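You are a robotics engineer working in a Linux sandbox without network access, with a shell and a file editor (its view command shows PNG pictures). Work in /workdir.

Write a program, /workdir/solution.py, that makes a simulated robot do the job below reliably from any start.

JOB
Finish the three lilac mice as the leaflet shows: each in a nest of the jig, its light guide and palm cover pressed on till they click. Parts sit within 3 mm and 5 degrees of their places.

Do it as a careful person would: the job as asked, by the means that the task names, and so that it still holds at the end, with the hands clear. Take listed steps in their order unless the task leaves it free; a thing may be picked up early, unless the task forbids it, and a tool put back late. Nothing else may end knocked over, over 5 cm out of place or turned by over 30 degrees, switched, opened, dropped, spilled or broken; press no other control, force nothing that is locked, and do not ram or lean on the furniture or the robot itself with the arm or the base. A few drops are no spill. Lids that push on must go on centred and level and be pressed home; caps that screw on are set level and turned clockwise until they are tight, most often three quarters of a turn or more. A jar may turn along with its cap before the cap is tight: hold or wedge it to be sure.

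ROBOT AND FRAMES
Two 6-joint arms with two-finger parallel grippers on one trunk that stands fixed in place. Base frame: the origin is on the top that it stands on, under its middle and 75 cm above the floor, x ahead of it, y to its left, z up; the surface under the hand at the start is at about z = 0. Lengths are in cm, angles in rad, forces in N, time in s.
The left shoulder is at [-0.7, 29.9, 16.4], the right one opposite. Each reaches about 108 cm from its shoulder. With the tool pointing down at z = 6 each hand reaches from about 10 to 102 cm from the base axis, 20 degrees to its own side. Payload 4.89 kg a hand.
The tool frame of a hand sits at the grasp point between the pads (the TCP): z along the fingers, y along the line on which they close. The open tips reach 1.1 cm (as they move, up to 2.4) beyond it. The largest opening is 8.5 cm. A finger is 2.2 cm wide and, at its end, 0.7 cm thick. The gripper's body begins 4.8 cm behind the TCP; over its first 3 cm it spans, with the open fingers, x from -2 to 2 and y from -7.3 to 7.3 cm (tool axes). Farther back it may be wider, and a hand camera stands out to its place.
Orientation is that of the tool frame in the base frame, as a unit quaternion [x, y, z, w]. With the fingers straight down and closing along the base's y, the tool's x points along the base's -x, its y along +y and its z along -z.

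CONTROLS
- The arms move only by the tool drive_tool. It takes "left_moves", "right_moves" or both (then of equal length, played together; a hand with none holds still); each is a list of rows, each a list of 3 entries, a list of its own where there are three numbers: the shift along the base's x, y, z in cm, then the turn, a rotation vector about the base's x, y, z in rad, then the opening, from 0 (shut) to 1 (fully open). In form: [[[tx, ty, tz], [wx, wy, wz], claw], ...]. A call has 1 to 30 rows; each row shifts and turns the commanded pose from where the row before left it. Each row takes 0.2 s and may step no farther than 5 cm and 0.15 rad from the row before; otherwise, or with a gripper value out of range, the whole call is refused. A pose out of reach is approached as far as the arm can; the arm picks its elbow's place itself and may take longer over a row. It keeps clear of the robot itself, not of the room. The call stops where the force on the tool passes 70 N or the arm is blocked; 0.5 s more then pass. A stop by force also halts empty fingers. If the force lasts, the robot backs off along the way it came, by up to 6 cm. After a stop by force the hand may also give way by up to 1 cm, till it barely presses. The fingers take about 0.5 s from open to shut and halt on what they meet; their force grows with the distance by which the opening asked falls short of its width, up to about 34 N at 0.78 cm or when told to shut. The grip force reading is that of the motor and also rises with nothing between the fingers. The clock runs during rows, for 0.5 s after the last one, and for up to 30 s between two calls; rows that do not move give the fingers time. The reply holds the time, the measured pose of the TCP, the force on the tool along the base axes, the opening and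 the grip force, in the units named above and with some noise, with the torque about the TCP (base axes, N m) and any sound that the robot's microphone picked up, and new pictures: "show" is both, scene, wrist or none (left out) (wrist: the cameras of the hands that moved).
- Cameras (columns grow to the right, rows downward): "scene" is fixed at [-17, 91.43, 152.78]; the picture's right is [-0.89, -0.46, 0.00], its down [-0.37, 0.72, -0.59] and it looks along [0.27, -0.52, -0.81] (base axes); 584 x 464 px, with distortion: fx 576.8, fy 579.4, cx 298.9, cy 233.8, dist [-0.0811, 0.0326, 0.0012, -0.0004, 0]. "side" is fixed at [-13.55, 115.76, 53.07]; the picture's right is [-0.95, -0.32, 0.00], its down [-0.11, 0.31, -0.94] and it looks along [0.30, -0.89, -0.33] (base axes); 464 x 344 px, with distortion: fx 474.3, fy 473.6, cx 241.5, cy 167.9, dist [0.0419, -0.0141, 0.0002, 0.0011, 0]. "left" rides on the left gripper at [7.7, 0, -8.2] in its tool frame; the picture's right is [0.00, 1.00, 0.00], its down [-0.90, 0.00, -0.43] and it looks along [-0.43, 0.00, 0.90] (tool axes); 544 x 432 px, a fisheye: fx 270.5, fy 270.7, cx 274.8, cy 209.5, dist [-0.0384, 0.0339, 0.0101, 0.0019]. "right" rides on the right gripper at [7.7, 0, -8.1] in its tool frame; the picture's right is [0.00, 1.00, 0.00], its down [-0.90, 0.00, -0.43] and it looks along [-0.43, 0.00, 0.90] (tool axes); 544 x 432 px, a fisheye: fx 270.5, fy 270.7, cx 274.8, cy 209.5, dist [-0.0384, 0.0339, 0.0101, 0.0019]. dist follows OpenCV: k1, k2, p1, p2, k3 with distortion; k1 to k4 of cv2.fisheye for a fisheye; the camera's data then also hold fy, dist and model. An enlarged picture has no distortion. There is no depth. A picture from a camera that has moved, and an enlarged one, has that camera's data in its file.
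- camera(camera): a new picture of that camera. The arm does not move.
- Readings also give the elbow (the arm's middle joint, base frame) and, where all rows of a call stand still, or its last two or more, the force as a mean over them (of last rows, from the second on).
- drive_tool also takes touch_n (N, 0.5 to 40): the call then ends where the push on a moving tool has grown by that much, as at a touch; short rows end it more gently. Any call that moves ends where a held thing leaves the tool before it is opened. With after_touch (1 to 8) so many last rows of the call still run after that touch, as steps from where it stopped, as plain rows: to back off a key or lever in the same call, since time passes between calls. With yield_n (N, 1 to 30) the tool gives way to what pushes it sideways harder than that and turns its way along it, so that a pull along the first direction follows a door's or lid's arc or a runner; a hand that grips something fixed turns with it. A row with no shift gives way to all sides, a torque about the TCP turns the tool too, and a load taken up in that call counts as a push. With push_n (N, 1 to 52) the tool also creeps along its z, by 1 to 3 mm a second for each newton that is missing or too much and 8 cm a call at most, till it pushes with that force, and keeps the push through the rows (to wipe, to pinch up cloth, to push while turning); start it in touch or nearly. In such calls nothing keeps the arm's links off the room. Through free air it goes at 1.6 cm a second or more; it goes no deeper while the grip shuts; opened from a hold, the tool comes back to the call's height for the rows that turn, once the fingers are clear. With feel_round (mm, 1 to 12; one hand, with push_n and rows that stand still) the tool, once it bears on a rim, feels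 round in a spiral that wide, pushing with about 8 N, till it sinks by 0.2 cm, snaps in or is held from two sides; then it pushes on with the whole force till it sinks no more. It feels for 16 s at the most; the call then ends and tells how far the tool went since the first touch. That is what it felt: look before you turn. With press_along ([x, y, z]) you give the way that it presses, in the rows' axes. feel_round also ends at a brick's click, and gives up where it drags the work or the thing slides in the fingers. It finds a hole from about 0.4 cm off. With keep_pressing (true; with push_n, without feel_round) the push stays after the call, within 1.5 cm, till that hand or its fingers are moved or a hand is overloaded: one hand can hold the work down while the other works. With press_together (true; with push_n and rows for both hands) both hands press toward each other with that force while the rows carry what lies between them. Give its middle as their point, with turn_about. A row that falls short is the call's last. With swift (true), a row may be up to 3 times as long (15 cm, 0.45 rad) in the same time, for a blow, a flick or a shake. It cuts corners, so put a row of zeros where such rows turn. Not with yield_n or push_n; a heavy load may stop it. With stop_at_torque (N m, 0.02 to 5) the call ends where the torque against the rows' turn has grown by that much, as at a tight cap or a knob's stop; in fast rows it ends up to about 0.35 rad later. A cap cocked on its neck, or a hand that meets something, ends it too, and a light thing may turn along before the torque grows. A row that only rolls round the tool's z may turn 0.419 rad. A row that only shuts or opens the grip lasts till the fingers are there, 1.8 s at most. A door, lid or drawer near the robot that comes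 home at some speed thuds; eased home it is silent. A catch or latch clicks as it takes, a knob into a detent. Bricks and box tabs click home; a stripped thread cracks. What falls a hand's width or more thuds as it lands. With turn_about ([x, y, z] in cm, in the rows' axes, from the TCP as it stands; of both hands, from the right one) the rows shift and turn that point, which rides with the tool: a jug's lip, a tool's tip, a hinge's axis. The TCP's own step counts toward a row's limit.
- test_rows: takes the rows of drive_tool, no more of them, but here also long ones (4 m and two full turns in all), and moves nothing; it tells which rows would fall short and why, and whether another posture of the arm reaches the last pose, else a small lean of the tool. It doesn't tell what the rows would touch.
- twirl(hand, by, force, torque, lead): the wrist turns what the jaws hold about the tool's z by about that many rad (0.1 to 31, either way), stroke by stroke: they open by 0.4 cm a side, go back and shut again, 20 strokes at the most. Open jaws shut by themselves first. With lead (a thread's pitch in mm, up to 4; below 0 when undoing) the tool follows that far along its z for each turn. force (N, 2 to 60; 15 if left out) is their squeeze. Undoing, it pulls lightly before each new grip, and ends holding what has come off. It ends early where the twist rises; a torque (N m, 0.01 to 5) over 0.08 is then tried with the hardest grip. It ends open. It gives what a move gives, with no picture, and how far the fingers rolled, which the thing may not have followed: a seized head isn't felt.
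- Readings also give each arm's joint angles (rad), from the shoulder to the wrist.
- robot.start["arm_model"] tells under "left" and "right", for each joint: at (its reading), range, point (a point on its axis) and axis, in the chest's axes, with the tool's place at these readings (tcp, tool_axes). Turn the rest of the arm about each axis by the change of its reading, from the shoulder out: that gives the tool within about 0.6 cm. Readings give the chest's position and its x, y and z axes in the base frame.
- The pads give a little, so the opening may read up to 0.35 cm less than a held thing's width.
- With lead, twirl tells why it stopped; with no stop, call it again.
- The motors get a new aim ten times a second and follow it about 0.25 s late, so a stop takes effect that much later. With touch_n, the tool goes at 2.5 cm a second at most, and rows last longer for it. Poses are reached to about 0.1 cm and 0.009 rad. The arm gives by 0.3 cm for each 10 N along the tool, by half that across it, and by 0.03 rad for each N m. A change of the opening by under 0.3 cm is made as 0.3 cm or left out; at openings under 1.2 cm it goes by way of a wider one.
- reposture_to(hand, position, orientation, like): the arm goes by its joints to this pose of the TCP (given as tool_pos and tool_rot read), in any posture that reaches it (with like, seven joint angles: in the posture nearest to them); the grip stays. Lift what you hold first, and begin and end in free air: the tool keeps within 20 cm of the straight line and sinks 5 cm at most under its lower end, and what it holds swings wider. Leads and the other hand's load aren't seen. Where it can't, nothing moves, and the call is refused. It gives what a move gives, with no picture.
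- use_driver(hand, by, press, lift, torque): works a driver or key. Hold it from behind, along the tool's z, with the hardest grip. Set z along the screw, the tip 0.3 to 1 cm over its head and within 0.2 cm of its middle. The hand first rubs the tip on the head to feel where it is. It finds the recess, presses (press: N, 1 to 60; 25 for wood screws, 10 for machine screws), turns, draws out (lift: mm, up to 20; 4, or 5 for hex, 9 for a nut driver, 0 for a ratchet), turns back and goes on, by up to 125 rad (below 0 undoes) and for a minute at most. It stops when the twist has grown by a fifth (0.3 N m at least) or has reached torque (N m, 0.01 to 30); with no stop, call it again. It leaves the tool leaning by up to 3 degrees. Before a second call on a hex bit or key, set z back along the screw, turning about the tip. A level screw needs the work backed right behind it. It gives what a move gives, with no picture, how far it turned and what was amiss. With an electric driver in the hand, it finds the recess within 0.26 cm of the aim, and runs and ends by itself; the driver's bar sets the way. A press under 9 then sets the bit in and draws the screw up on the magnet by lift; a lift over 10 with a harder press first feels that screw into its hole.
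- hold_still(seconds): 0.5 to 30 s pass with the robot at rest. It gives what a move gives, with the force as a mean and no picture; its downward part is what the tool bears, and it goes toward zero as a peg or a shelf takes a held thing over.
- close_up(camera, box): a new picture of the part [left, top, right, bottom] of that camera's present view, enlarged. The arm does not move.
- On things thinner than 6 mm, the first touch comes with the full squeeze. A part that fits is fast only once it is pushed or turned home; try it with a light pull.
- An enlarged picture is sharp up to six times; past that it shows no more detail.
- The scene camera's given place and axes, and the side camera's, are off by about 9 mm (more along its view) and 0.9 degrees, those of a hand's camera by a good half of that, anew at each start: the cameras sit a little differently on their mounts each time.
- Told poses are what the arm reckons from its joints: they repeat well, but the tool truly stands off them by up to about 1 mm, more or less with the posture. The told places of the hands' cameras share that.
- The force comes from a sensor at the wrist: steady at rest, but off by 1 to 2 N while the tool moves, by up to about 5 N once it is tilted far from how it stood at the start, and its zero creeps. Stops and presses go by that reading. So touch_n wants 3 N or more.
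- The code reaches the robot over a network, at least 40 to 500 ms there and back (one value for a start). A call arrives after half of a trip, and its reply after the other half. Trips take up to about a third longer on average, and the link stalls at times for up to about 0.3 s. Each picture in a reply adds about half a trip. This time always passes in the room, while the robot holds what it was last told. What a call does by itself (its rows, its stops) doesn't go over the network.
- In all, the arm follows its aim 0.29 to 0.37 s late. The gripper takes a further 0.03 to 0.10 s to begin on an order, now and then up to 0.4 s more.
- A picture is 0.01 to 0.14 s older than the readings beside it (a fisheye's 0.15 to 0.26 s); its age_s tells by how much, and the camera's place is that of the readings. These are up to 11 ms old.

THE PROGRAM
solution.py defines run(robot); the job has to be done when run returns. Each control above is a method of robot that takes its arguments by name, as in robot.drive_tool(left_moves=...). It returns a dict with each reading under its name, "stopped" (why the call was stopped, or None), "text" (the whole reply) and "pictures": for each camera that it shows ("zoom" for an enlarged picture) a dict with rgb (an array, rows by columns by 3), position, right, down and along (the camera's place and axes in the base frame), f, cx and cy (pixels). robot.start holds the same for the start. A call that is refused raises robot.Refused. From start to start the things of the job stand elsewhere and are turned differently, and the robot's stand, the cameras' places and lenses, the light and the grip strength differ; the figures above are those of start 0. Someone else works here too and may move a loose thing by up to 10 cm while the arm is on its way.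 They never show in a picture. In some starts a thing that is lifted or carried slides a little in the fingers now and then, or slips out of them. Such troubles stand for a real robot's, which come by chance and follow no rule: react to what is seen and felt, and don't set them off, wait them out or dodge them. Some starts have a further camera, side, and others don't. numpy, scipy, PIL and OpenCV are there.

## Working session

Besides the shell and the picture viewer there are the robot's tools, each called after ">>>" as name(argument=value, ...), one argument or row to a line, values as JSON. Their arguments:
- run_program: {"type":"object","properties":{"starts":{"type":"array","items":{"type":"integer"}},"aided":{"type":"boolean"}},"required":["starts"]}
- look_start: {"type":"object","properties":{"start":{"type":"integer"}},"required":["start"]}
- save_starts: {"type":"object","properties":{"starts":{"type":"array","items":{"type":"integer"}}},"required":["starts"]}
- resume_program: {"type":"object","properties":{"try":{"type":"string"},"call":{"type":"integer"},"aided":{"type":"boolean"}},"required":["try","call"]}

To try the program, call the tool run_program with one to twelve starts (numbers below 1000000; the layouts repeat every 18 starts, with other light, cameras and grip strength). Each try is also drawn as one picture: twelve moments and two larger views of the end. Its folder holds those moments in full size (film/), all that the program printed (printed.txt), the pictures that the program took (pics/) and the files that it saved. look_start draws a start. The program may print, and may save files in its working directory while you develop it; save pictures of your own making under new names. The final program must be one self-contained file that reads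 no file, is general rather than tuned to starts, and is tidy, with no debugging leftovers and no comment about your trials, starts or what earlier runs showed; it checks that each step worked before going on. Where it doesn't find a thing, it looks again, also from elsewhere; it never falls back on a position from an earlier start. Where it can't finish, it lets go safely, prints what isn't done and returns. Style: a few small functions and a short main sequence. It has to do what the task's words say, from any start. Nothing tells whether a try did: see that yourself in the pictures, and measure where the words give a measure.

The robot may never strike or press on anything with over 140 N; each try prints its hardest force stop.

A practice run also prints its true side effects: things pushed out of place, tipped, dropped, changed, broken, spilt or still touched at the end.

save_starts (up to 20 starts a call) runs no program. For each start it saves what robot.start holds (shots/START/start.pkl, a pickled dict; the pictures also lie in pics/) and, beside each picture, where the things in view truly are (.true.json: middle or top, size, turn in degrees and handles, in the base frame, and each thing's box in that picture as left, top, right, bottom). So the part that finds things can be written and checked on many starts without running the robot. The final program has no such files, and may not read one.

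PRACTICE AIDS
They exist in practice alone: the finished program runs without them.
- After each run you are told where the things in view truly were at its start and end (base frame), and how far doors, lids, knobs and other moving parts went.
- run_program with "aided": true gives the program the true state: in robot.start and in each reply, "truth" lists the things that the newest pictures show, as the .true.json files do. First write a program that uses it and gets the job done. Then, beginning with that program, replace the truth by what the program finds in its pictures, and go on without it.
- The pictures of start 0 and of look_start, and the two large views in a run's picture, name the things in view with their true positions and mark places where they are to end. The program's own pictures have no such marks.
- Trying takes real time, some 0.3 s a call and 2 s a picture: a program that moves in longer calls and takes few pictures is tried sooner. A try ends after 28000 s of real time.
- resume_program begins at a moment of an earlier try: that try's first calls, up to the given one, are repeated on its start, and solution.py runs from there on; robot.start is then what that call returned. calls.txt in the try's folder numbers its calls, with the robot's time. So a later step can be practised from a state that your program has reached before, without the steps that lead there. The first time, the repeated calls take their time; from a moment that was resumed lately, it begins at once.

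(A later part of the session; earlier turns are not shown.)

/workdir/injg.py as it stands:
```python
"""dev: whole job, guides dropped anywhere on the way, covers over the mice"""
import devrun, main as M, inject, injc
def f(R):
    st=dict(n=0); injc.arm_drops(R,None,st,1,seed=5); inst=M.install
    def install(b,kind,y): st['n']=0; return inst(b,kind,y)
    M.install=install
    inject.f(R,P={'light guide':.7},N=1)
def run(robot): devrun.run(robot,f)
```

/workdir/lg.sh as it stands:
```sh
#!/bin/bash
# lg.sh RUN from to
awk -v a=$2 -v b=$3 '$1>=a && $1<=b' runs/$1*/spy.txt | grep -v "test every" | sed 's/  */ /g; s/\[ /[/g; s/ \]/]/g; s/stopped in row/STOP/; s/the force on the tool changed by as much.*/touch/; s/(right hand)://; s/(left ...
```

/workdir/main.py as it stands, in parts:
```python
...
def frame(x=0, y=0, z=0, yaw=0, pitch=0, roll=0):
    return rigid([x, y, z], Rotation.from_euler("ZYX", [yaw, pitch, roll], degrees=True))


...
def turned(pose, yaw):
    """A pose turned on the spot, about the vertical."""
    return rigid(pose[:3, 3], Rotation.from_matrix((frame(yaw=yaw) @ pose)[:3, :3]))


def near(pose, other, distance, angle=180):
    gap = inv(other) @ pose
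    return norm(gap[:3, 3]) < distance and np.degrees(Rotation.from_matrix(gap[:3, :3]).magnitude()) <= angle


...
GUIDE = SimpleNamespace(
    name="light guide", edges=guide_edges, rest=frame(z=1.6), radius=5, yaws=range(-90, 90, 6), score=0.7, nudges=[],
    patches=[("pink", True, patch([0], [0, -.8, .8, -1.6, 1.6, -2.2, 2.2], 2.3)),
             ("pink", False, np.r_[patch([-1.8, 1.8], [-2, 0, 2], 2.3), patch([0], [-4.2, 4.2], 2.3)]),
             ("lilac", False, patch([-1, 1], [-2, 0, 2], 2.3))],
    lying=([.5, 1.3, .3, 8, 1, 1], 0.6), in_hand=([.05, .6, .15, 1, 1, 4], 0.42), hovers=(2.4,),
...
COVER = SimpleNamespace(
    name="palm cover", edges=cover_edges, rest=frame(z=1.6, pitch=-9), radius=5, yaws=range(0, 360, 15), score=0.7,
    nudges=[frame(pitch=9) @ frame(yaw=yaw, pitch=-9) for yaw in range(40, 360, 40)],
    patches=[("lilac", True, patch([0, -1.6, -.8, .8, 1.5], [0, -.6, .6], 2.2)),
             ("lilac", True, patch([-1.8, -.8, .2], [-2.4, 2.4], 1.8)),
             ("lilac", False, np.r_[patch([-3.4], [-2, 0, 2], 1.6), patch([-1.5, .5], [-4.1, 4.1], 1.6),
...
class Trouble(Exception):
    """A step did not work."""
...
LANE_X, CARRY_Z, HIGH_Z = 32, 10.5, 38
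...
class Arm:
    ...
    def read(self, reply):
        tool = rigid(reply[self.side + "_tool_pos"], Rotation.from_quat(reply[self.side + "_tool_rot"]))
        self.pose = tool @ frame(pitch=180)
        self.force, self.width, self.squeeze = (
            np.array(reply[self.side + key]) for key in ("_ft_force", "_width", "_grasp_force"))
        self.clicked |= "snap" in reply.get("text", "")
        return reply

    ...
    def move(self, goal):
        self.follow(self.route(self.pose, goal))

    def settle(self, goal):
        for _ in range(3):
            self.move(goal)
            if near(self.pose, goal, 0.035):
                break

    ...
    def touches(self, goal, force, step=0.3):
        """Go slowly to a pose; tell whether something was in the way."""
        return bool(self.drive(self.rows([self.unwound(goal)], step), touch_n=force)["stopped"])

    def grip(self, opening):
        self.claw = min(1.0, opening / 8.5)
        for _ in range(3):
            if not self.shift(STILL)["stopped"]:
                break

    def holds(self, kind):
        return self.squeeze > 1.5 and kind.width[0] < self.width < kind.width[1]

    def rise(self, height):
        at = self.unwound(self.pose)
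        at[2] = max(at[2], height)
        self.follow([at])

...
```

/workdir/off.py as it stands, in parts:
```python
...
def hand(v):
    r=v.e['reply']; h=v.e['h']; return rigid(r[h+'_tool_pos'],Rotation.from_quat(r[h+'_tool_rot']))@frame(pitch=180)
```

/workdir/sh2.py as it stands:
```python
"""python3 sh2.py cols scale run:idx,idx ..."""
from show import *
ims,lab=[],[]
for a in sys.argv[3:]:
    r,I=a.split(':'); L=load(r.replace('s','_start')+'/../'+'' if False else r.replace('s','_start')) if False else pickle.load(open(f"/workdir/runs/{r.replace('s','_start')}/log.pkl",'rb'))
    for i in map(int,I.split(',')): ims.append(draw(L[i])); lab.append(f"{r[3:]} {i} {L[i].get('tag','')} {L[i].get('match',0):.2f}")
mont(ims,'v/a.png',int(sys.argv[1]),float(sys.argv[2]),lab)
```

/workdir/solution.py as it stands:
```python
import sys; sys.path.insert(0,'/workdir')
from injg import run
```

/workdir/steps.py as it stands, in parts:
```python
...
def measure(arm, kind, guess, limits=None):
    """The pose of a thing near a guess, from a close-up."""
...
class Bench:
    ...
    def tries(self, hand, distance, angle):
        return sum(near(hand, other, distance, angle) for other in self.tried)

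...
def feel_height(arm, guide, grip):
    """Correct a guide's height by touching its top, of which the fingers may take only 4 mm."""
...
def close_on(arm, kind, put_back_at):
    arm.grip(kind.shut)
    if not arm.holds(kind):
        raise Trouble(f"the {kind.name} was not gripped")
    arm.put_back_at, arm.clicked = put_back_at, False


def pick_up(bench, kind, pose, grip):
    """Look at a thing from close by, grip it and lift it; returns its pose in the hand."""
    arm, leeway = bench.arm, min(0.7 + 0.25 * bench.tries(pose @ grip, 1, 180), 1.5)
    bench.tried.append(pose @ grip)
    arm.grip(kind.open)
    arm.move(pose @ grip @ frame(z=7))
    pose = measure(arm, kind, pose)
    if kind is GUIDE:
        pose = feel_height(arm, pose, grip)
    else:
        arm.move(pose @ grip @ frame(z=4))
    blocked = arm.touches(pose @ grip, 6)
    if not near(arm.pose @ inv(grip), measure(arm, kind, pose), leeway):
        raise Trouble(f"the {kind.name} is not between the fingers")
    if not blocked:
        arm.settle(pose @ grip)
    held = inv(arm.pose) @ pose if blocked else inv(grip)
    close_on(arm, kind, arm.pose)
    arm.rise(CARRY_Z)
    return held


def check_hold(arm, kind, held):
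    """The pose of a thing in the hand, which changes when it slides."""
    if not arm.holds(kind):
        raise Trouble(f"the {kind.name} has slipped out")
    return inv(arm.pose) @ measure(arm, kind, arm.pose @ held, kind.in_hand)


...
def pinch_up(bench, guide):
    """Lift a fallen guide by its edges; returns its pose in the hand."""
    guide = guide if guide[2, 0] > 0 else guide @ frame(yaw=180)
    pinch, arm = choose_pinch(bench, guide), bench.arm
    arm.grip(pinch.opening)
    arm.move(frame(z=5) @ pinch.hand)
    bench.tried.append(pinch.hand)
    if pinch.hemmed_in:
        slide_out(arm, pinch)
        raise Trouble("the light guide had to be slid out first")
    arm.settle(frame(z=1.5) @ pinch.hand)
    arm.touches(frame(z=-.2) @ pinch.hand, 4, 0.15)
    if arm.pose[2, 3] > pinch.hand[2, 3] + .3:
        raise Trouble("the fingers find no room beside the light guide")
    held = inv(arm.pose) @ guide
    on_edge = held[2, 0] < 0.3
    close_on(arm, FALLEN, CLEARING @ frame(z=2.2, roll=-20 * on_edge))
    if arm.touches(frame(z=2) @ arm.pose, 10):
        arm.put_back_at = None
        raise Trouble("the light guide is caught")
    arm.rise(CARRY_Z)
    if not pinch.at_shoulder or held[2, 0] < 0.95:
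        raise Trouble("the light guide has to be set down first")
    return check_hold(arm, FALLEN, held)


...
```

```bash
cd /workdir && python3 sh2.py 4 0.6 073s408:52,53,54,60 073s411:107,109,113 073s413:69,70,71,126,127 && ./lg.sh 073_start411 583 590 150; ./lg.sh 073_start411 517 521 150; ./lg.sh 073_start413 608 616 150;  ./lg.sh 073_start408 273 282 150
```

```text
583 M pick_up l cover #108 m=0.98 at [30.56 -24.23 1.44 145.07] d [0.09 0.05 0.06 -0.12 0.52 0.18]
584 l 4 t 1198.0 p [31.85, -24.76, 6.09] F [-0.8, -0.6, 0.4] w 7.52 g 0.1 
585 l 17 {'touch_n': 6} t 1201.9 p [31.55, -24.87, 2.68] F [-0.1, -0.5, 2.2] w 7.52 g 0.3 STOP 15  touch
586 M pick_up l cover #109 m=0.96 at [30.54 -24.2 1.4 144.86] d [0.02 -0.01 -0.05 -0.27 1.07 0.36]
587 l 4 t 1204.5 p [31.64, -24.9, 3.07] F [0.2, 1.2, 8.9] w 5.9 g 5.1 
588 l 6 t 1205.9 p [31.55, -24.81, 8.96] F [-0.6, -0.8, -0.2] w 5.72 g 0.0 STOP 3  the held thing left the tool; the commanded pose is now the measure
588 PRINT Trying again: the left arm did not arrive: STOP 3  the held thing left the tool; the commanded pose is now the measured one.
589 l 4 t 1207.7 p [31.55, -24.81, 8.97] F [-0.7, -0.5, 0.2] w 5.72 g 0.1 
590 l 4 t 1209.5 p [31.55, -24.81, 8.97] F [-0.5, -0.7, 0.0] w 5.72 g 0.1 
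517 M pick_up l cover #93 m=1.00 at [35.08 -39.31 1.54 5.96] d [0. 0.02 -0.05 0.05 -0.01 0.03]
518 l 4 t 1071.8 p [33.9, -39.45, 2.27] F [-0.2, 0.1, 1.0] w 7.52 g 0.0 
519 l 4 t 1073.6 p [33.88, -39.46, 2.34] F [-0.5, 0.2, 0.6] w 7.52 g 0.2 
520 l 4 t 1075.3 p [33.88, -39.44, 2.26] F [-0.6, 0.3, 0.7] w 7.52 g 0.1 
521 l 4 t 1077.5 p [33.87, -39.43, 2.36] F [-0.7, 1.2, 3.9] w 6.08 g 13.5 
608 P room 0.33 level 0.33 open 1.8 sh False hem False hand [43.5 3.67 2.51 -92.98]
609 l 4 t 1203.4 p [42.63, 3.69, 14.96] F [-0.8, 0.0, -0.6] w 1.8 g 0.0 
610 l 30 t 1210.2 p [40.64, 3.69, 10.54] F [-1.2, 0.3, -0.1] w 1.8 g 0.1 
611 l 5 t 1212.0 p [43.45, 3.65, 7.59] F [-0.3, 0.1, 0.0] w 1.8 g 0.1 
612 l 5 t 1213.8 p [43.53, 3.71, 3.99] F [-0.3, 0.2, -0.3] w 1.8 g 0.1 
613 l 4 t 1215.5 p [43.48, 3.62, 3.98] F [-0.5, 0.9, 0.1] w 1.8 g 0.0 
614 l 4 t 1217.1 p [43.53, 3.71, 4.06] F [-0.4, 0.7, -0.1] w 1.8 g 0.1 
615 l 15 {'touch_n': 4} t 1220.0 p [43.52, 3.71, 2.83] F [-0.3, 0.3, 1.1] w 1.8 g 0.0  STOP 11  touch
615 PRINT Trying again: the fingers find no room beside the light guide.
616 l 4 t 1221.6 p [43.52, 3.71, 2.83] F [-0.5, 0.2, 0.3] w 1.8 g 0.1 
273 P room -0.58 level 4.25 open 1.6 sh True hem False hand [35.02 -7.4 7.33 122.35]
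274 l 4 t 456.4 p [35.05, -9.76, 14.98] F [-1.0, -0.3, 0.0] w 1.61 g 0.1 
275 l 14 t 459.9 p [35.01, -7.41, 12.34] F [-0.6, -0.4, -0.4] w 1.61 g 0.1 
276 l 5 t 461.6 p [35.11, -7.36, 8.85] F [-0.9, -0.3, 0.2] w 1.61 g 0.0 
277 l 4 t 463.1 p [34.94, -7.39, 8.84] F [-0.4, -0.3, -0.1] w 1.61 g 0.1 
278 l 4 t 464.6 p [35.04, -7.38, 8.84] F [-0.4, -0.2, 0.3] w 1.61 g 0.1 
279 l 15 {'touch_n': 4} t 468.3 p [35.05, -7.49, 7.18] F [-0.9, 0.0, 0.5] w 1.61 g 0.0 
280 l 4 t 470.1 p [35.05, -7.49, 7.18] F [-0.7, -0.2, 0.7] w 0.0 g 35.2 
280 PRINT Trying again: the fallen light guide was not gripped.
281 l 4 t 471.6 p [35.05, -7.49, 7.18] F [-0.5, -0.3, 0.0] w 0.0 g 35.3 
282 l 4 t 473.1 p [35.05, -7.49, 7.18] F [-0.7, -0.7, 0.4] w 0.0 g 35.1 
```

View /workdir/v/a.png

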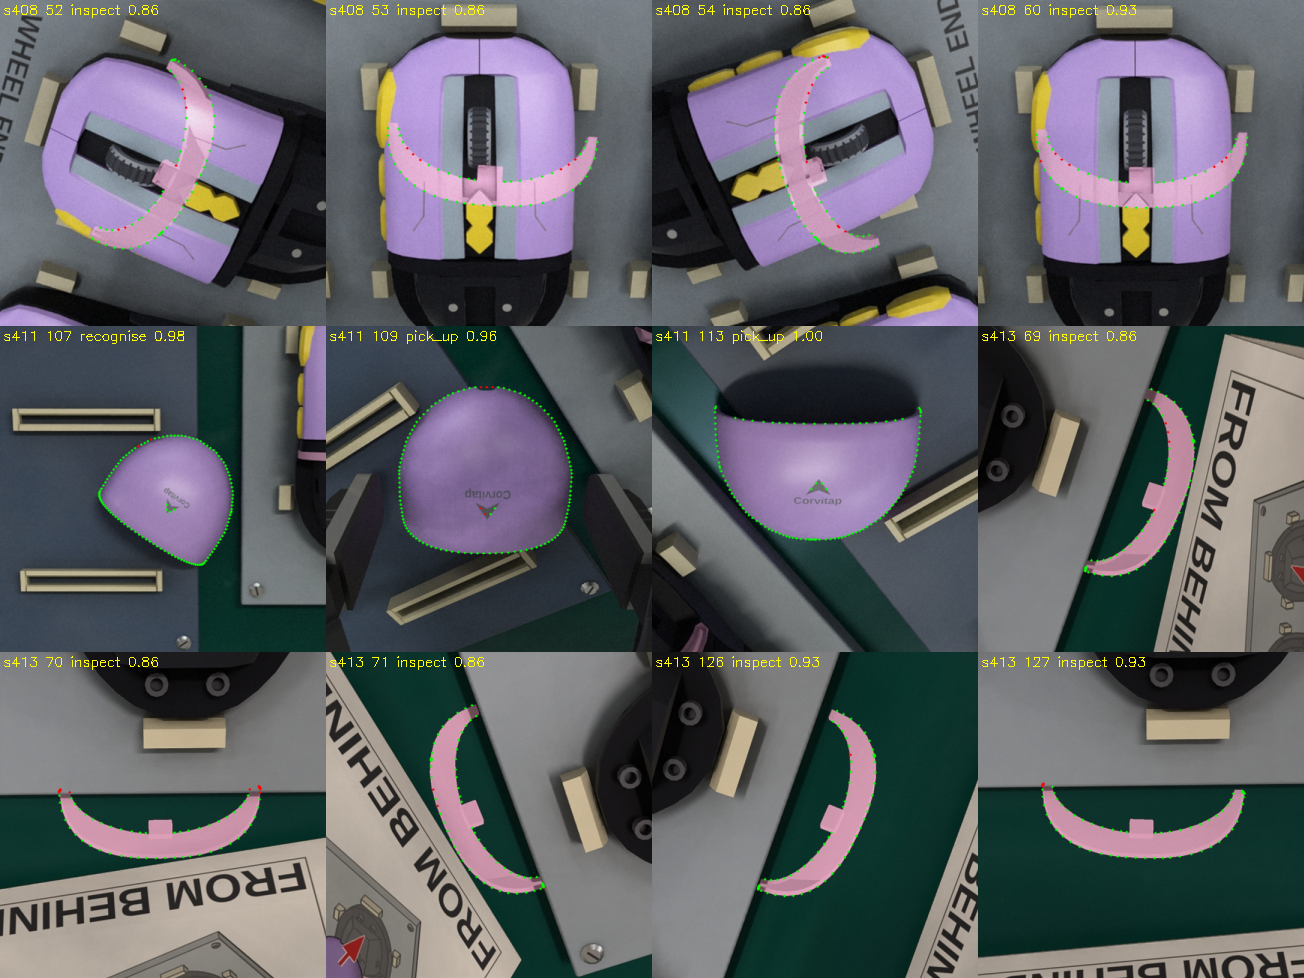

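```bash
cd /workdir && for f in runs/072_start{396,398,400,402,404}/spy.txt; do awk '/ITEM palm/{p=1} p' $f | grep -E " w (5|6)\.[0-9]+ g " | sed -E 's/.* w ([0-9.]+) g ([0-9.]+).*/\1\/\2/' | head -9 | tr '\n' ' '; echo; done
python3 - <<'EOF'
s=open('steps.py').read()
old='''    arm.grip(kind.shut)
    if not arm.holds(kind):
'''
new='''    arm.grip(kind.shut)
    if arm.squeeze < 10:
        arm.grip(0.93 * kind.shut)
    if not arm.holds(kind):
'''
assert old in s; s=s.replace(old,new)
old='''    arm.touches(frame(z=-.2) @ pinch.hand, 4, 0.15)
'''
new='''    arm.touches(frame(z=-.2 * min(bench.tries(pinch.hand, 5, 180), 4)) @ pinch.hand, 4, 0.15)
'''
assert old in s; s=s.replace(old,new)
open('steps.py','w').write(s)
EOF
cat core.py arm.py steps.py > main.py; printf "import sys; sys.path.insert(0,'/workdir')\nfrom res import run\n" > solution.py; python3 -c "import main"; grep -nE "^(58[89]|590) " runs/073_start411/calls.txt
```

```text
6.12/9.8 6.08/9.2 6.08/9.3 6.52/23.2 6.52/22.5 6.52/23.2 6.52/22.7 6.52/22.8 6.52/22.8 
6.09/12.8 6.09/11.9 6.09/12.1 6.53/32.6 6.53/41.7 6.53/40.9 6.53/41.7 6.53/41.7 6.53/41.0 
6.11/11.4 6.11/11.2 6.11/11.0 6.53/28.6 6.53/29.0 6.53/29.0 6.53/27.9 6.53/28.5 6.53/28.7 
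6.12/13.4 6.12/12.9 6.12/12.8 6.51/29.8 6.51/30.1 6.51/29.8 6.51/30.3 6.51/29.7 6.51/30.1 
6.07/10.2 6.07/10.1 6.07/9.6 6.53/28.4 6.53/28.2 6.53/28.3 6.53/28.3 6.53/27.8 6.53/28.2 
588:588 1205.9 s drive_tool
589:589 1207.7 s drive_tool
590:590 1209.5 s drive_tool
```

>>> resume_program(
  try="073_start408",
  call=222,
)

```text
start 408: the program ran to its end; ended at 725 s after 182 calls; force stops 0; side effects: none; picture: runs/074_start408/film.png
truly, at the start (base frame, cm): bare lilac mouse middle [45.4, 12.5, 1.9], turned -81.0 degrees; bare lilac mouse middle [34.3, 25.1, 1.9], turned -80.0 degrees; bare lilac mouse middle [41.5, 39.0, 1.9], turned -72.0 degrees; pink light guide middle [28.8, -33.8, 1.6], turned -90.0 degrees; lilac palm cover middle [28.2, -42.4, 1.6], turned -92.0 degrees; pink light guide middle [37.0, -33.8, 1.6], turned -90.0 degrees; lilac palm cover middle [35.5, -44.1, 1.6], turned -84.0 degrees; pink light guide middle [45.2, -33.8, 1.6], turned -90.0 degrees; lilac palm cover middle [44.3, -43.0, 1.6], turned -60.0 degrees; leaflet middle [64.5, -17.3, 13.3], turned -87.0 degrees; yellow thumb button middle [44.6, 9.3, 2.2], slid to -0.0 (shut 0.0, open 0.1); yellow speed button middle [44.4, 12.4, 3.4], slid to -0.0 (shut 0.0, open 0.1); left mouse button middle [43.1, 10.3, 2.7], turned to -0.0 degrees (shut 0.0, open 1.0); scroll wheel middle [42.0, 12.0, 2.4], turned to -0.0 degrees (shut 0.0, open 360.0); right mouse button middle [42.5, 13.9, 2.7], turned to -0.0 degrees (shut 0.0, open 1.0); brass weight middle [43.0, -80.0, 0.8], turned -90.0 degrees
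truly, at the end (base frame, cm): bare lilac mouse middle [37.6, -19.9, 2.9], turned -90.0 degrees; bare lilac mouse middle [37.6, -9.8, 2.9], turned -91.0 degrees; bare lilac mouse middle [37.7, 0.1, 2.9], turned -90.0 degrees; pink light guide middle [28.8, -33.8, 1.6], turned -90.0 degrees; lilac palm cover middle [28.2, -42.4, 1.6], turned -92.0 degrees; pink light guide middle [38.7, -9.8, 3.8], turned 89.0 degrees; lilac palm cover middle [35.5, -44.1, 1.6], turned -84.0 degrees; pink light guide middle [38.7, -19.9, 3.8], turned -89.0 degrees; lilac palm cover middle [44.3, -43.0, 1.6], turned -60.0 degrees; yellow speed button middle [36.6, -9.8, 4.4], slid to -0.0 (shut 0.0, open 0.1); right mouse button middle [35.0, -7.9, 3.7], turned to -0.0 degrees (shut 0.0, open 1.0); left mouse button middle [34.9, -11.6, 3.7], turned to -0.0 degrees (shut 0.0, open 1.0); yellow thumb button middle [36.3, -12.9, 3.2], slid to -0.0 (shut 0.0, open 0.1); scroll wheel middle [34.2, -9.8, 3.4], turned to -15.2 degrees (shut 0.0, open 360.0); yellow thumb button middle [36.5, -3.0, 3.2], slid to -0.0 (shut 0.0, open 0.1); left mouse button middle [35.1, -1.8, 3.7], turned to -0.0 degrees (shut 0.0, open 1.0)
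truly, parts that move: yellow thumb button slides from 0 (shut) to 1 (open) mm: -0 at the start, -0 to -0 on the way, -0 at the end; yellow speed button slides from 0 (shut) to 1 (open) mm: -0 at the start, -0 to -0 on the way, -0 at the end; left mouse button turns from 0 (shut) to 1 (open) degrees: -0 at the start, -0 to -0 on the way, -0 at the end; scroll wheel turns from 0 (shut) to 360 (open) degrees: -0 at the start, -15.2 to 0.1 on the way, -15.2 at the end; right mouse button turns from 0 (shut) to 1 (open) degrees: -0 at the start, -0 to -0 on the way, -0 at the end; right mouse button turns from 0 (shut) to 1 (open) degrees: -0 at the start, -0 to -0 on the way, -0 at the end; right mouse button turns from 0 (shut) to 1 (open) degrees: -0 at the start, -0 to -0 on the way, -0 at the end; left mouse button turns from 0 (shut) to 1 (open) degrees: -0 at the start, -0 to -0 on the way, -0 at the end
29 fallen guide was not gripped.
60 fallen guide was not gripped.
90 fallen guide was not gripped.
178 DONE guide 0
calls 182 pics 35 t 724.5 real 328
```

>>> resume_program(
  try="073_start411",
  call=588,
)

```text
start 411: the program ran to its end; ended at 1878 s after 342 calls; force stops 3, the hardest at 70 N; side effects: none; picture: runs/075_start411/film.png
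truly, at the start (base frame, cm): bare lilac mouse middle [34.0, 19.2, 1.9], turned -112.0 degrees; bare lilac mouse middle [13.7, 26.8, 1.9], turned 94.0 degrees; bare lilac mouse middle [40.3, 39.0, 1.9], turned -158.0 degrees; pink light guide middle [18.8, -28.8, 1.6], turned -90.0 degrees; lilac palm cover middle [19.2, -39.2, 1.6], turned -94.0 degrees; pink light guide middle [27.0, -28.8, 1.6], turned -90.0 degrees; lilac palm cover middle [27.4, -38.8, 1.6], turned -96.0 degrees; pink light guide middle [35.2, -28.8, 1.6], turned -90.0 degrees; lilac palm cover middle [35.1, -39.3, 1.6], turned -84.0 degrees; leaflet middle [54.0, -2.2, 13.3], turned -92.0 degrees; yellow speed button middle [33.1, 19.5, 3.4], slid to -0.0 (shut 0.0, open 0.1); yellow thumb button middle [31.6, 16.8, 2.2], slid to -0.0 (shut 0.0, open 0.1); left mouse button middle [30.8, 18.5, 2.7], turned to -0.0 degrees (shut 0.0, open 1.0); right mouse button middle [32.2, 21.9, 2.7], turned to -0.0 degrees (shut 0.0, open 1.0); scroll wheel middle [30.8, 20.5, 2.4], turned to -0.0 degrees (shut 0.0, open 360.0)
truly, at the end (base frame, cm): bare lilac mouse middle [27.6, -15.1, 2.9], turned -90.0 degrees; bare lilac mouse middle [27.6, 4.9, 2.9], turned -90.0 degrees; bare lilac mouse middle [27.6, -5.0, 2.9], turned -91.0 degrees; pink light guide middle [28.6, 4.9, 3.8], turned -90.0 degrees; lilac palm cover middle [19.2, -39.2, 1.6], turned -94.0 degrees; pink light guide middle [28.6, -5.0, 3.8], turned 90.0 degrees; lilac palm cover middle [27.4, -38.8, 1.6], turned -96.0 degrees; pink light guide middle [28.6, -15.1, 3.8], turned 89.0 degrees; lilac palm cover middle [30.1, -23.8, 1.5], turned 55.0 degrees; yellow thumb button middle [26.3, -18.2, 3.2], slid to -0.0 (shut 0.0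, open 0.1); yellow speed button middle [26.6, -15.1, 4.4], slid to -0.0 (shut 0.0, open 0.1); left mouse button middle [24.9, -16.9, 3.7], turned to -0.0 degrees (shut 0.0, open 1.0); scroll wheel middle [24.1, -15.1, 3.4], turned to -0.0 degrees (shut 0.0, open 360.0); right mouse button middle [24.9, -13.3, 3.7], turned to -0.0 degrees (shut 0.0, open 1.0); yellow thumb button middle [26.3, -8.0, 3.2], slid to -0.0 (shut 0.0, open 0.1); left mouse button middle [24.9, -6.8, 3.7], turned to -0.0 degrees (shut 0.0, open 1.0)
truly, parts that move: yellow speed button slides from 0 (shut) to 1 (open) mm: -0 at the start, -0 to -0 on the way, -0 at the end; yellow thumb button slides from 0 (shut) to 1 (open) mm: -0 at the start, -0 to -0 on the way, -0 at the end; left mouse button turns from 0 (shut) to 1 (open) degrees: -0 at the start, -0 to -0 on the way, -0 at the end; right mouse button turns from 0 (shut) to 1 (open) degrees: -0 at the start, -0 to -0 on the way, -0 at the end; scroll wheel turns from 0 (shut) to 360 (open) degrees: -0 at the start, -0 to -0 on the way, -0 at the end; right mouse button turns from 0 (shut) to 1 (open) degrees: -0 at the start, -0 to -0 on the way, -0 at the end; right mouse button turns from 0 (shut) to 1 (open) degrees: -0 at the start, -0 to -0 on the way, -0 at the end; right mouse button turns from 0 (shut) to 1 (open) degrees: -0 at the start, -0 to -0 on the way, -0 at the end
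19 left : stopped in row 3 (left hand): held thing left
41 palm cover was not gripped.
61 left : stopped in row 4 (left hand): held thing left
81 left : stopped in row 3 (left hand): held thing left
103 palm cover was not gripped.
124 left : stopped in row 3 (left hand): held thing left
145 palm cover was not gripped.
166 left : stopped in row 4 (left hand): held thing left
188 left : stopped in row 3 (left hand): held thing left
208 left : stopped in row 3 (left hand): held thing left
228 left : stopped in row 3 (left hand): held thing left
249 left : stopped in row 3 (left hand): held thing left
268 left : stopped in row 3 (left hand): held thing left
297 left : stopped in row 3 (left hand): held thing left
318 left : stopped in row 3 (left hand): held thing left
338 left : stopped in row 3 (left hand): held thing left
, in install
    raise Trouble(f"the {kind.name} could not be fitted")
main.Trouble: the palm cover could not be fitted

calls 342 pics 75 t 1877.9 real 525
```

```bash
cd /workdir && python3 - <<'EOF'
s=open('steps.py').read()
old='''    if arm.squeeze < 10:
        arm.grip(0.93 * kind.shut)
'''
assert old in s; s=s.replace(old,'')
old=s[s.index('def pick_up'):s.index('def check_hold')]
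new='''def twist(arm, kind):
    """Turn a thing where it lies, so that the fingers come down elsewhere next time."""
    close_on(arm, kind, None)
    arm.touches(turned(arm.pose, 30), 10)
    raise Trouble(f"the {kind.name} had to be turned first")


def pick_up(bench, kind, pose, grip):
    """Look at a thing from close by, grip it and lift it; returns its pose in the hand."""
    arm, failures = bench.arm, bench.tries(pose @ grip, 1.5, 20)
    bench.tried.append(pose @ grip)
    arm.grip(kind.open)
    arm.move(pose @ grip @ frame(z=7))
    pose = measure(arm, kind, pose)
    if kind is GUIDE:
        pose = feel_height(arm, pose, grip)
    else:
        arm.move(pose @ grip @ frame(z=4))
    blocked = arm.touches(pose @ grip, 6)
    if not near(arm.pose @ inv(grip), measure(arm, kind, pose), min(0.7 + 0.4 * failures, 1.5)):
        raise Trouble(f"the {kind.name} is not between the fingers")
    if not blocked:
        arm.settle(pose @ grip)
    elif kind is COVER and failures % 3:
        twist(arm, kind)
    held = inv(arm.pose) @ pose if blocked else inv(grip)
    close_on(arm, kind, arm.pose)
    arm.rise(CARRY_Z)
    return held


'''
s=s.replace(old,new)
open('steps.py','w').write(s)
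EOF
cat core.py arm.py steps.py > main.py; python3 -c "import main"; cat solution.py
```

```text
import sys; sys.path.insert(0,'/workdir')
from res import run
```

>>> resume_program(
  try="073_start411",
  call=588,
)

```text
start 411: the program ran to its end; ended at 1606 s after 210 calls; force stops 0; side effects: none; picture: runs/076_start411/film.png
truly, at the start (base frame, cm): bare lilac mouse middle [34.0, 19.2, 1.9], turned -112.0 degrees; bare lilac mouse middle [13.7, 26.8, 1.9], turned 94.0 degrees; bare lilac mouse middle [40.3, 39.0, 1.9], turned -158.0 degrees; pink light guide middle [18.8, -28.8, 1.6], turned -90.0 degrees; lilac palm cover middle [19.2, -39.2, 1.6], turned -94.0 degrees; pink light guide middle [27.0, -28.8, 1.6], turned -90.0 degrees; lilac palm cover middle [27.4, -38.8, 1.6], turned -96.0 degrees; pink light guide middle [35.2, -28.8, 1.6], turned -90.0 degrees; lilac palm cover middle [35.1, -39.3, 1.6], turned -84.0 degrees; leaflet middle [54.0, -2.2, 13.3], turned -92.0 degrees; yellow speed button middle [33.1, 19.5, 3.4], slid to -0.0 (shut 0.0, open 0.1); yellow thumb button middle [31.6, 16.8, 2.2], slid to -0.0 (shut 0.0, open 0.1); left mouse button middle [30.8, 18.5, 2.7], turned to -0.0 degrees (shut 0.0, open 1.0); right mouse button middle [32.2, 21.9, 2.7], turned to -0.0 degrees (shut 0.0, open 1.0); scroll wheel middle [30.8, 20.5, 2.4], turned to -0.0 degrees (shut 0.0, open 360.0)
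truly, at the end (base frame, cm): bare lilac mouse middle [27.6, -15.1, 2.9], turned -90.0 degrees; bare lilac mouse middle [27.6, 4.9, 2.9], turned -90.0 degrees; bare lilac mouse middle [27.6, -5.0, 2.9], turned -91.0 degrees; pink light guide middle [28.6, 4.9, 3.8], turned -90.0 degrees; lilac palm cover middle [19.2, -39.2, 1.6], turned -94.0 degrees; pink light guide middle [28.6, -5.0, 3.8], turned 90.0 degrees; lilac palm cover middle [27.4, -38.8, 1.6], turned -96.0 degrees; pink light guide middle [28.7, -15.1, 3.8], turned 89.0 degrees; lilac palm cover middle [31.5, -15.1, 3.4], turned -88.0 degrees; yellow speed button middle [26.6, -15.1, 4.4], slid to -0.0 (shut 0.0, open 0.1); right mouse button middle [25.0, -13.2, 3.7], turned to -0.0 degrees (shut 0.0, open 1.0); left mouse button middle [25.0, -16.9, 3.7], turned to -0.0 degrees (shut 0.0, open 1.0); yellow thumb button middle [26.3, -18.1, 3.2], slid to -0.0 (shut 0.0, open 0.1); scroll wheel middle [24.2, -15.1, 3.4], turned to -0.0 degrees (shut 0.0, open 360.0); yellow thumb button middle [26.3, -8.0, 3.2], slid to -0.0 (shut 0.0, open 0.1); yellow speed button middle [26.6, -5.0, 4.4], slid to -0.0 (shut 0.0, open 0.1)
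truly, parts that move: yellow speed button slides from 0 (shut) to 1 (open) mm: -0 at the start, -0 to -0 on the way, -0 at the end; yellow thumb button slides from 0 (shut) to 1 (open) mm: -0 at the start, -0 to -0 on the way, -0 at the end; left mouse button turns from 0 (shut) to 1 (open) degrees: -0 at the start, -0 to -0 on the way, -0 at the end; right mouse button turns from 0 (shut) to 1 (open) degrees: -0 at the start, -0 to -0 on the way, -0 at the end; scroll wheel turns from 0 (shut) to 360 (open) degrees: -0 at the start, -0 to -0 on the way, -0 at the end; left mouse button turns from 0 (shut) to 1 (open) degrees: -0 at the start, -0 to -0 on the way, -0 at the end; left mouse button turns from 0 (shut) to 1 (open) degrees: -0 at the start, -0 to -0 on the way, -0 at the end; right mouse button turns from 0 (shut) to 1 (open) degrees: -0 at the start, -0 to -0 on the way, -0 at the end
19 left : stopped in row 3 (left hand): held thing left
46 left : stopped in row 4 (left hand): held thing left
84 left : stopped in row 5 (left hand): held thing left
108 tipped palm cover is not between fingers.
156 left : stopped in row 30 (left hand): held thing lef
206 DONE palm cover -10
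calls 210 pics 48 t 1605.5 real 308
```

>>> resume_program(
  try="067_start372",
  call=542,
)

```text
start 372: the program ran to its end; ended at 1236 s after 154 calls; force stops 0; side effects: none; picture: runs/077_start372/film.png
truly, at the start (base frame, cm): bare lilac mouse middle [45.4, 12.5, 1.9], turned -81.0 degrees; bare lilac mouse middle [34.4, 25.1, 1.9], turned -80.0 degrees; bare lilac mouse middle [41.5, 38.9, 1.9], turned -72.0 degrees; pink light guide middle [28.8, -33.8, 1.6], turned -90.0 degrees; lilac palm cover middle [28.2, -42.4, 1.6], turned -92.0 degrees; pink light guide middle [37.0, -33.8, 1.6], turned -90.0 degrees; lilac palm cover middle [35.5, -44.1, 1.6], turned -84.0 degrees; pink light guide middle [45.2, -33.8, 1.6], turned -90.0 degrees; lilac palm cover middle [44.3, -43.0, 1.6], turned -60.0 degrees; leaflet middle [64.5, -17.3, 13.3], turned -87.0 degrees; yellow speed button middle [44.4, 12.4, 3.4], slid to -0.0 (shut 0.0, open 0.1); yellow thumb button middle [44.6, 9.3, 2.2], slid to -0.0 (shut 0.0, open 0.1); left mouse button middle [43.1, 10.3, 2.7], turned to -0.0 degrees (shut 0.0, open 1.0); scroll wheel middle [42.0, 12.0, 2.4], turned to -0.0 degrees (shut 0.0, open 360.0); right mouse button middle [42.5, 13.9, 2.7], turned to -0.0 degrees (shut 0.0, open 1.0); yellow thumb button middle [33.7, 21.9, 2.2], slid to -0.0 (shut 0.0, open 0.1)
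truly, at the end (base frame, cm): bare lilac mouse middle [37.7, -20.0, 2.9], turned -90.0 degrees; bare lilac mouse middle [37.6, -10.0, 2.9], turned -90.0 degrees; bare lilac mouse middle [37.6, -0.1, 2.9], turned -90.0 degrees; pink light guide middle [38.7, -0.1, 3.8], turned -90.0 degrees; lilac palm cover middle [28.2, -42.4, 1.6], turned -92.0 degrees; pink light guide middle [38.6, -10.0, 3.8], turned -90.0 degrees; lilac palm cover middle [35.5, -44.1, 1.6], turned -84.0 degrees; pink light guide middle [38.8, -20.0, 3.8], turned -91.0 degrees; lilac palm cover middle [41.6, -20.1, 3.4], turned -89.0 degrees; yellow speed button middle [36.8, -20.0, 4.4], slid to -0.0 (shut 0.0, open 0.1); right mouse button middle [35.1, -18.2, 3.7], turned to -0.0 degrees (shut 0.0, open 1.0); left mouse button middle [35.1, -21.9, 3.7], turned to -0.0 degrees (shut 0.0, open 1.0); yellow thumb button middle [36.4, -23.1, 3.2], slid to -0.0 (shut 0.0, open 0.1); scroll wheel middle [34.3, -20.0, 3.4], turned to -0.0 degrees (shut 0.0, open 360.0); yellow thumb button middle [36.3, -13.1, 3.2], slid to -0.0 (shut 0.0, open 0.1); yellow speed button middle [36.6, -10.0, 4.4], slid to -0.0 (shut 0.0, open 0.1)
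truly, parts that move: yellow speed button slides from 0 (shut) to 1 (open) mm: -0 at the start, -0 to -0 on the way, -0 at the end; yellow thumb button slides from 0 (shut) to 1 (open) mm: -0 at the start, -0 to -0 on the way, -0 at the end; left mouse button turns from 0 (shut) to 1 (open) degrees: -0 at the start, -0 to -0 on the way, -0 at the end; scroll wheel turns from 0 (shut) to 360 (open) degrees: -0 at the start, -0 to -0 on the way, -0 at the end; right mouse button turns from 0 (shut) to 1 (open) degrees: -0 at the start, -0 to -0 on the way, -0 at the end; right mouse button turns from 0 (shut) to 1 (open) degrees: -0 at the start, -0 to -0 on the way, -0 at the end; right mouse button turns from 0 (shut) to 1 (open) degrees: -0 at the start, -0 to -0 on the way, -0 at the end; left mouse button turns from 0 (shut) to 1 (open) degrees: -0 at the start, -0 to -0 on the way, -0 at the end
24 palm cover is not between fingers.
41 palm cover is not between fingers.
106 palm cover has slipped out.
150 DONE palm cover -10
calls 154 pics 31 t 1236.1 real 196
```

```bash
cd /workdir && ./lg.sh 076_start411 15 160 125 | grep -E "pick_up|PRINT|STOP" | cut -c1-125 | head -34; echo; ./lg.sh 077_start372 20 110 125 | grep -E "pick_up|hold|PRINT|STOP" | head -22
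```

```text
16 l 17 {'touch_n': 6} t 1234.4 p [31.39, -24.78, 2.68] F [-0.5, -0.3, 1.8] w 7.52 g 0.2 STOP 15  touch
17 M pick_up l cover #4 m=0.96 at [30.31 -24.1 1.41 145.11] d [-0. -0. -0.04 -0.31 1.13 0.35]
19 l 6 t 1238.4 p [31.39, -24.72, 9.57] F [-0.6, -0.6, 0.0] w 5.72 g 0.0 STOP 3  the held thing left the tool; the commanded 
19 PRINT Trying again: the left arm did not arrive: STOP 3  the held thing left the tool; the commanded pose is now the measu
41 M pick_up l cover #10 m=1.00 at [30.18 -24.02 1.43 145.07] d [0.01 0. -0.02 -0.34 0.53 0.8]
43 l 17 {'touch_n': 6} t 1289.0 p [31.31, -24.69, 2.68] F [-0.5, -1.2, 2.5] w 7.52 g 0.2 STOP 15  touch
44 M pick_up l cover #11 m=1.00 at [30.19 -24.04 1.43 145.03] d [-0.02 0.01 0.01 -0.04 -0.07 0.19]
46 l 6 t 1292.9 p [31.29, -24.64, 9.93] F [-0.2, -0.5, 0.1] w 5.72 g 0.0 STOP 4  the held thing left the tool; the commanded 
46 PRINT Trying again: the left arm did not arrive: STOP 4  the held thing left the tool; the commanded pose is now the measu
61 M pick_up l cover #15 m=0.98 at [30.04 -23.94 1.84 142.53] d [0. 0.07 -0.1 -0.04 0.31 0.11]
63 l 17 {'touch_n': 6} t 1328.0 p [31.15, -24.77, 2.84] F [0.0, -1.1, 2.0] w 7.52 g 0.2 STOP 16  touch
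64 M pick_up l cover #16 m=0.98 at [30.02 -23.91 1.82 142.56] d [0.03 -0.01 -0.03 -0.09 0.99 0.15]
66 PRINT Trying again: the palm cover had to be turned first.
79 M pick_up l cover #19 m=0.98 at [29.43 -24.78 1.85 169.41] d [0.05 0.02 -0.03 0.01 0.4 0.1]
81 l 17 {'touch_n': 6} t 1360.2 p [30.79, -24.97, 2.92] F [0.4, -0.4, 2.0] w 7.52 g 0.3 STOP 14  touch
82 M pick_up l cover #20 m=0.95 at [29.36 -24.79 1.81 169.2] d [0.05 0.02 -0.06 -0.26 0.99 0.13]
84 l 6 t 1365.2 p [30.85, -24.96, 10.42] F [0.4, -0.7, 0.2] w 5.72 g 0.1 STOP 5  the held thing left the tool; the commanded 
84 PRINT Trying again: the left arm did not arrive: STOP 5  the held thing left the tool; the commanded pose is now the measu
105 M pick_up l cover #26 m=0.97 at [29.54 -25.17 1.77 -174.44] d [0.02 0. -0.04 0.01 0.86 0.37]
107 l 17 {'touch_n': 6} t 1408.3 p [30.42, -25.02, 2.76] F [-0.1, -0.6, 1.5] w 7.52 g 0.3 STOP 14  touch
108 M pick_up l cover #27 m=0.97 at [29.53 -25.18 1.76 -174.34] d [-0. 0. -0.01 0.11 -0.12 -0.15]
108 PRINT Trying again: the tipped palm cover is not between the fingers.
121 M pick_up l cover #30 m=0.98 at [29.55 -25.16 1.82 -174.48] d [0.04 0.01 -0.1 0.09 0.4 0.09]
123 l 17 {'touch_n': 6} t 1435.3 p [30.99, -24.94, 2.89] F [0.1, 0.0, 1.9] w 7.52 g 0.1 STOP 15  touch
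124 M pick_up l cover #31 m=0.98 at [29.52 -25.19 1.77 -174.42] d [0.01 0.02 -0.06 0.01 0.73 0.04]
126 l 8 {'touch_n': 10} t 1440.0 p [31.08, -24.98, 3.26] F [-0.3, 0.1, 3.1] w 5.8 g 3.3 STOP 5  touch
126 PRINT Trying again: the palm cover had to be turned first.
147 M pick_up l cover #37 m=0.97 at [28.59 -26. 1.8 -159.48] d [-0. -0. -0.03 0.1 0.81 0.33]
150 M pick_up l cover #38 m=0.97 at [28.58 -26.04 1.78 -159.41] d [0.01 0.03 -0.02 0.07 -0.06 -0.13]
156 l 30 t 1501.0 p [39.47, 32.42, 7.66] F [0.1, -0.1, 1.4] w 5.65 g 0.0 STOP 30  the held thing left the tool; the commanded
156 PRINT Trying again: the left arm did not arrive: STOP 30  the held thing left the tool; the commanded pose is now the mea

21 M pick_up r cover #5 m=1.00 at [29.91 -29.54 1.66 27.62] d [0.01 0.04 -0.06 0.02 -0.16 -0.21]
23 r 17 {'touch_n': 6} t 1017.1 p [28.9, -29.79, 3.17] F [0.7, -0.4, 2.1] w 7.52 g 0.1 STOP 14  touch
24 M pick_up r cover #6 m=1.00 at [29.92 -29.56 1.65 27.54] d [0. -0.02 -0.02 -0.06 0.17 -0.12]
24 PRINT Trying again: the palm cover is not between the fingers.
38 M pick_up r cover #9 m=0.98 at [29.91 -29.58 1.67 27.63] d [-0.04 -0.02 0.06 0.04 0.36 -0.]
40 r 17 {'touch_n': 6} t 1045.6 p [28.9, -29.78, 3.18] F [0.8, -0.6, 1.3] w 7.52 g 0.2 STOP 14  touch
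41 M pick_up r cover #10 m=0.98 at [29.94 -29.55 1.64 27.49] d [0.04 0.02 -0.04 -0.01 0.76 0.03]
41 PRINT Trying again: the palm cover is not between the fingers.
55 M pick_up r cover #13 m=1.00 at [29.91 -29.55 1.66 27.66] d [-0.01 0.08 -0. 0.07 0.31 0.11]
57 r 17 {'touch_n': 6} t 1074.1 p [28.8, -29.89, 3.18] F [0.9, -0.8, 1.7] w 7.52 g 0.2 STOP 14  touch
58 M pick_up r cover #14 m=1.00 at [29.9 -29.55 1.65 27.52] d [-0.01 0.01 -0.01 -0.11 0.14 -0.03]
60 PRINT Trying again: the palm cover had to be turned first.
80 M pick_up l cover #17 m=0.99 at [30.2 -29.32 1.45 34.58] d [0.02 0.08 0.03 0.11 0.4 0.27]
82 l 17 {'touch_n': 6} t 1124.8 p [29.17, -29.99, 2.65] F [0.4, 0.8, 2.1] w 7.52 g 0.4 STOP 15  touch
83 M pick_up l cover #18 m=1.00 at [30.19 -29.31 1.46 34.51] d [0.01 0.01 0.01 -0.06 0.15 -0.27]
85 l 8 {'touch_n': 10} t 1128.2 p [29.2, -29.85, 3.13] F [-1.2, 2.1, 3.4] w 5.89 g 4.8 STOP 4  touch
85 PRINT Trying again: the palm cover had to be turned first.
99 M pick_up l cover #21 m=1.00 at [30.58 -28.71 1.43 42.19] d [0.02 -0.02 0.05 -0.13 0.34 -0.23]
101 l 17 {'touch_n': 6} t 1152.4 p [29.67, -29.5, 2.68] F [0.3, 1.2, 1.5] w 7.57 g 0.1 STOP 15  touch
102 M pick_up l cover #22 m=0.95 at [30.57 -28.73 1.42 42.25] d [-0.02 -0.01 -0. 0.06 0.14 -0.08]
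106 l 10 {'touch_n': 8} t 1162.9 p [40.57, -20.06, 7.28] F [-0.1, 0.0, 0.1] w 5.73 g 0.1 STOP 9  the held thing left the tool
106 PRINT Trying again: the palm cover has slipped out.
```

```bash
cd /workdir && python3 - <<'EOF'
s=open('steps.py').read()
old=s[s.index('def twist'):s.index('def pick_up')]
new='''def twist(arm, kind):
    """Turn a weakly gripped thing where it lies, so that the fingers come down elsewhere next time."""
    arm.put_back_at = None
    arm.touches(turned(arm.pose, 30), 12)
    raise Trouble(f"the {kind.name} had to be turned first")


'''
s=s.replace(old,new)
old='''    elif kind is COVER and failures % 3:
        twist(arm, kind)
    held = inv(arm.pose) @ pose if blocked else inv(grip)
    close_on(arm, kind, arm.pose)
'''
new='''    held = inv(arm.pose) @ pose if blocked else inv(grip)
    close_on(arm, kind, arm.pose)
    if kind is COVER and blocked and arm.squeeze < 7 and failures % 4 < 3:
        twist(arm, kind)
'''
assert old in s; s=s.replace(old,new)
open('steps.py','w').write(s)
EOF
cat core.py arm.py steps.py > main.py; python3 -c "import main"; diff keep/main_071.py main.py
```

```text
744a745,751
> def twist(arm, kind):
>     """Turn a weakly gripped thing where it lies, so that the fingers come down elsewhere next time."""
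>     arm.put_back_at = None
>     arm.touches(turned(arm.pose, 30), 12)
>     raise Trouble(f"the {kind.name} had to be turned first")
> 
> 
747c754
<     arm, leeway = bench.arm, min(0.7 + 0.25 * bench.tries(pose @ grip, 1, 180), 1.5)
---
>     arm, failures = bench.arm, bench.tries(pose @ grip, 1.5, 20)
757c764
<     if not near(arm.pose @ inv(grip), measure(arm, kind, pose), leeway):
---
>     if not near(arm.pose @ inv(grip), measure(arm, kind, pose), min(0.7 + 0.4 * failures, 1.5)):
762a770,771
>     if kind is COVER and blocked and arm.squeeze < 7 and failures % 4 < 3:
>         twist(arm, kind)
944c953
<     arm.touches(frame(z=-.2) @ pinch.hand, 4, 0.15)
---
>     arm.touches(frame(z=-.2 * min(bench.tries(pinch.hand, 5, 180), 4)) @ pinch.hand, 4, 0.15)
```

>>> resume_program(
  try="073_start411",
  call=588,
)

```text
start 411: the program ran to its end; ended at 1413 s after 111 calls; force stops 0; side effects: none; picture: runs/078_start411/film.png
truly, at the start (base frame, cm): bare lilac mouse middle [34.0, 19.2, 1.9], turned -112.0 degrees; bare lilac mouse middle [13.7, 26.8, 1.9], turned 94.0 degrees; bare lilac mouse middle [40.3, 39.0, 1.9], turned -158.0 degrees; pink light guide middle [18.8, -28.8, 1.6], turned -90.0 degrees; lilac palm cover middle [19.2, -39.2, 1.6], turned -94.0 degrees; pink light guide middle [27.0, -28.8, 1.6], turned -90.0 degrees; lilac palm cover middle [27.4, -38.8, 1.6], turned -96.0 degrees; pink light guide middle [35.2, -28.8, 1.6], turned -90.0 degrees; lilac palm cover middle [35.1, -39.3, 1.6], turned -84.0 degrees; leaflet middle [54.0, -2.2, 13.3], turned -92.0 degrees; yellow speed button middle [33.1, 19.5, 3.4], slid to -0.0 (shut 0.0, open 0.1); yellow thumb button middle [31.6, 16.8, 2.2], slid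 to -0.0 (shut 0.0, open 0.1); left mouse button middle [30.8, 18.5, 2.7], turned to -0.0 degrees (shut 0.0, open 1.0); right mouse button middle [32.2, 21.9, 2.7], turned to -0.0 degrees (shut 0.0, open 1.0); scroll wheel middle [30.8, 20.5, 2.4], turned to -0.0 degrees (shut 0.0, open 360.0)
truly, at the end (base frame, cm): bare lilac mouse middle [27.6, -15.1, 2.9], turned -90.0 degrees; bare lilac mouse middle [27.6, 4.9, 2.9], turned -90.0 degrees; bare lilac mouse middle [27.6, -5.0, 2.9], turned -91.0 degrees; pink light guide middle [28.6, 4.9, 3.8], turned -90.0 degrees; lilac palm cover middle [19.2, -39.2, 1.6], turned -94.0 degrees; pink light guide middle [28.6, -5.0, 3.8], turned 90.0 degrees; lilac palm cover middle [27.4, -38.8, 1.6], turned -96.0 degrees; pink light guide middle [28.7, -15.1, 3.8], turned 89.0 degrees; lilac palm cover middle [31.5, -15.1, 3.4], turned -89.0 degrees; yellow speed button middle [26.7, -15.1, 4.4], slid to -0.0 (shut 0.0, open 0.1); left mouse button middle [25.0, -16.9, 3.7], turned to -0.0 degrees (shut 0.0, open 1.0); right mouse button middle [25.0, -13.3, 3.7], turned to -0.0 degrees (shut 0.0, open 1.0); yellow thumb button middle [26.4, -18.2, 3.2], slid to -0.0 (shut 0.0, open 0.1); scroll wheel middle [24.2, -15.1, 3.4], turned to -0.0 degrees (shut 0.0, open 360.0); yellow thumb button middle [26.3, -8.0, 3.2], slid to -0.0 (shut 0.0, open 0.1); yellow speed button middle [26.6, -5.0, 4.4], slid to -0.0 (shut 0.0, open 0.1)
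truly, parts that move: yellow speed button slides from 0 (shut) to 1 (open) mm: -0 at the start, -0 to -0 on the way, -0 at the end; yellow thumb button slides from 0 (shut) to 1 (open) mm: -0 at the start, -0 to -0 on the way, -0 at the end; left mouse button turns from 0 (shut) to 1 (open) degrees: -0 at the start, -0 to -0 on the way, -0 at the end; right mouse button turns from 0 (shut) to 1 (open) degrees: -0 at the start, -0 to -0 on the way, -0 at the end; scroll wheel turns from 0 (shut) to 360 (open) degrees: -0 at the start, -0 to -0 on the way, -0 at the end; left mouse button turns from 0 (shut) to 1 (open) degrees: -0 at the start, -0 to -0 on the way, -0 at the end; left mouse button turns from 0 (shut) to 1 (open) degrees: -0 at the start, -0 to -0 on the way, -0 at the end; left mouse button turns from 0 (shut) to 1 (open) degrees: -0 at the start, -0 to -0 on the way, -0 at the end
107 DONE palm cover -10
calls 111 pics 23 t 1413.2 real 162
```

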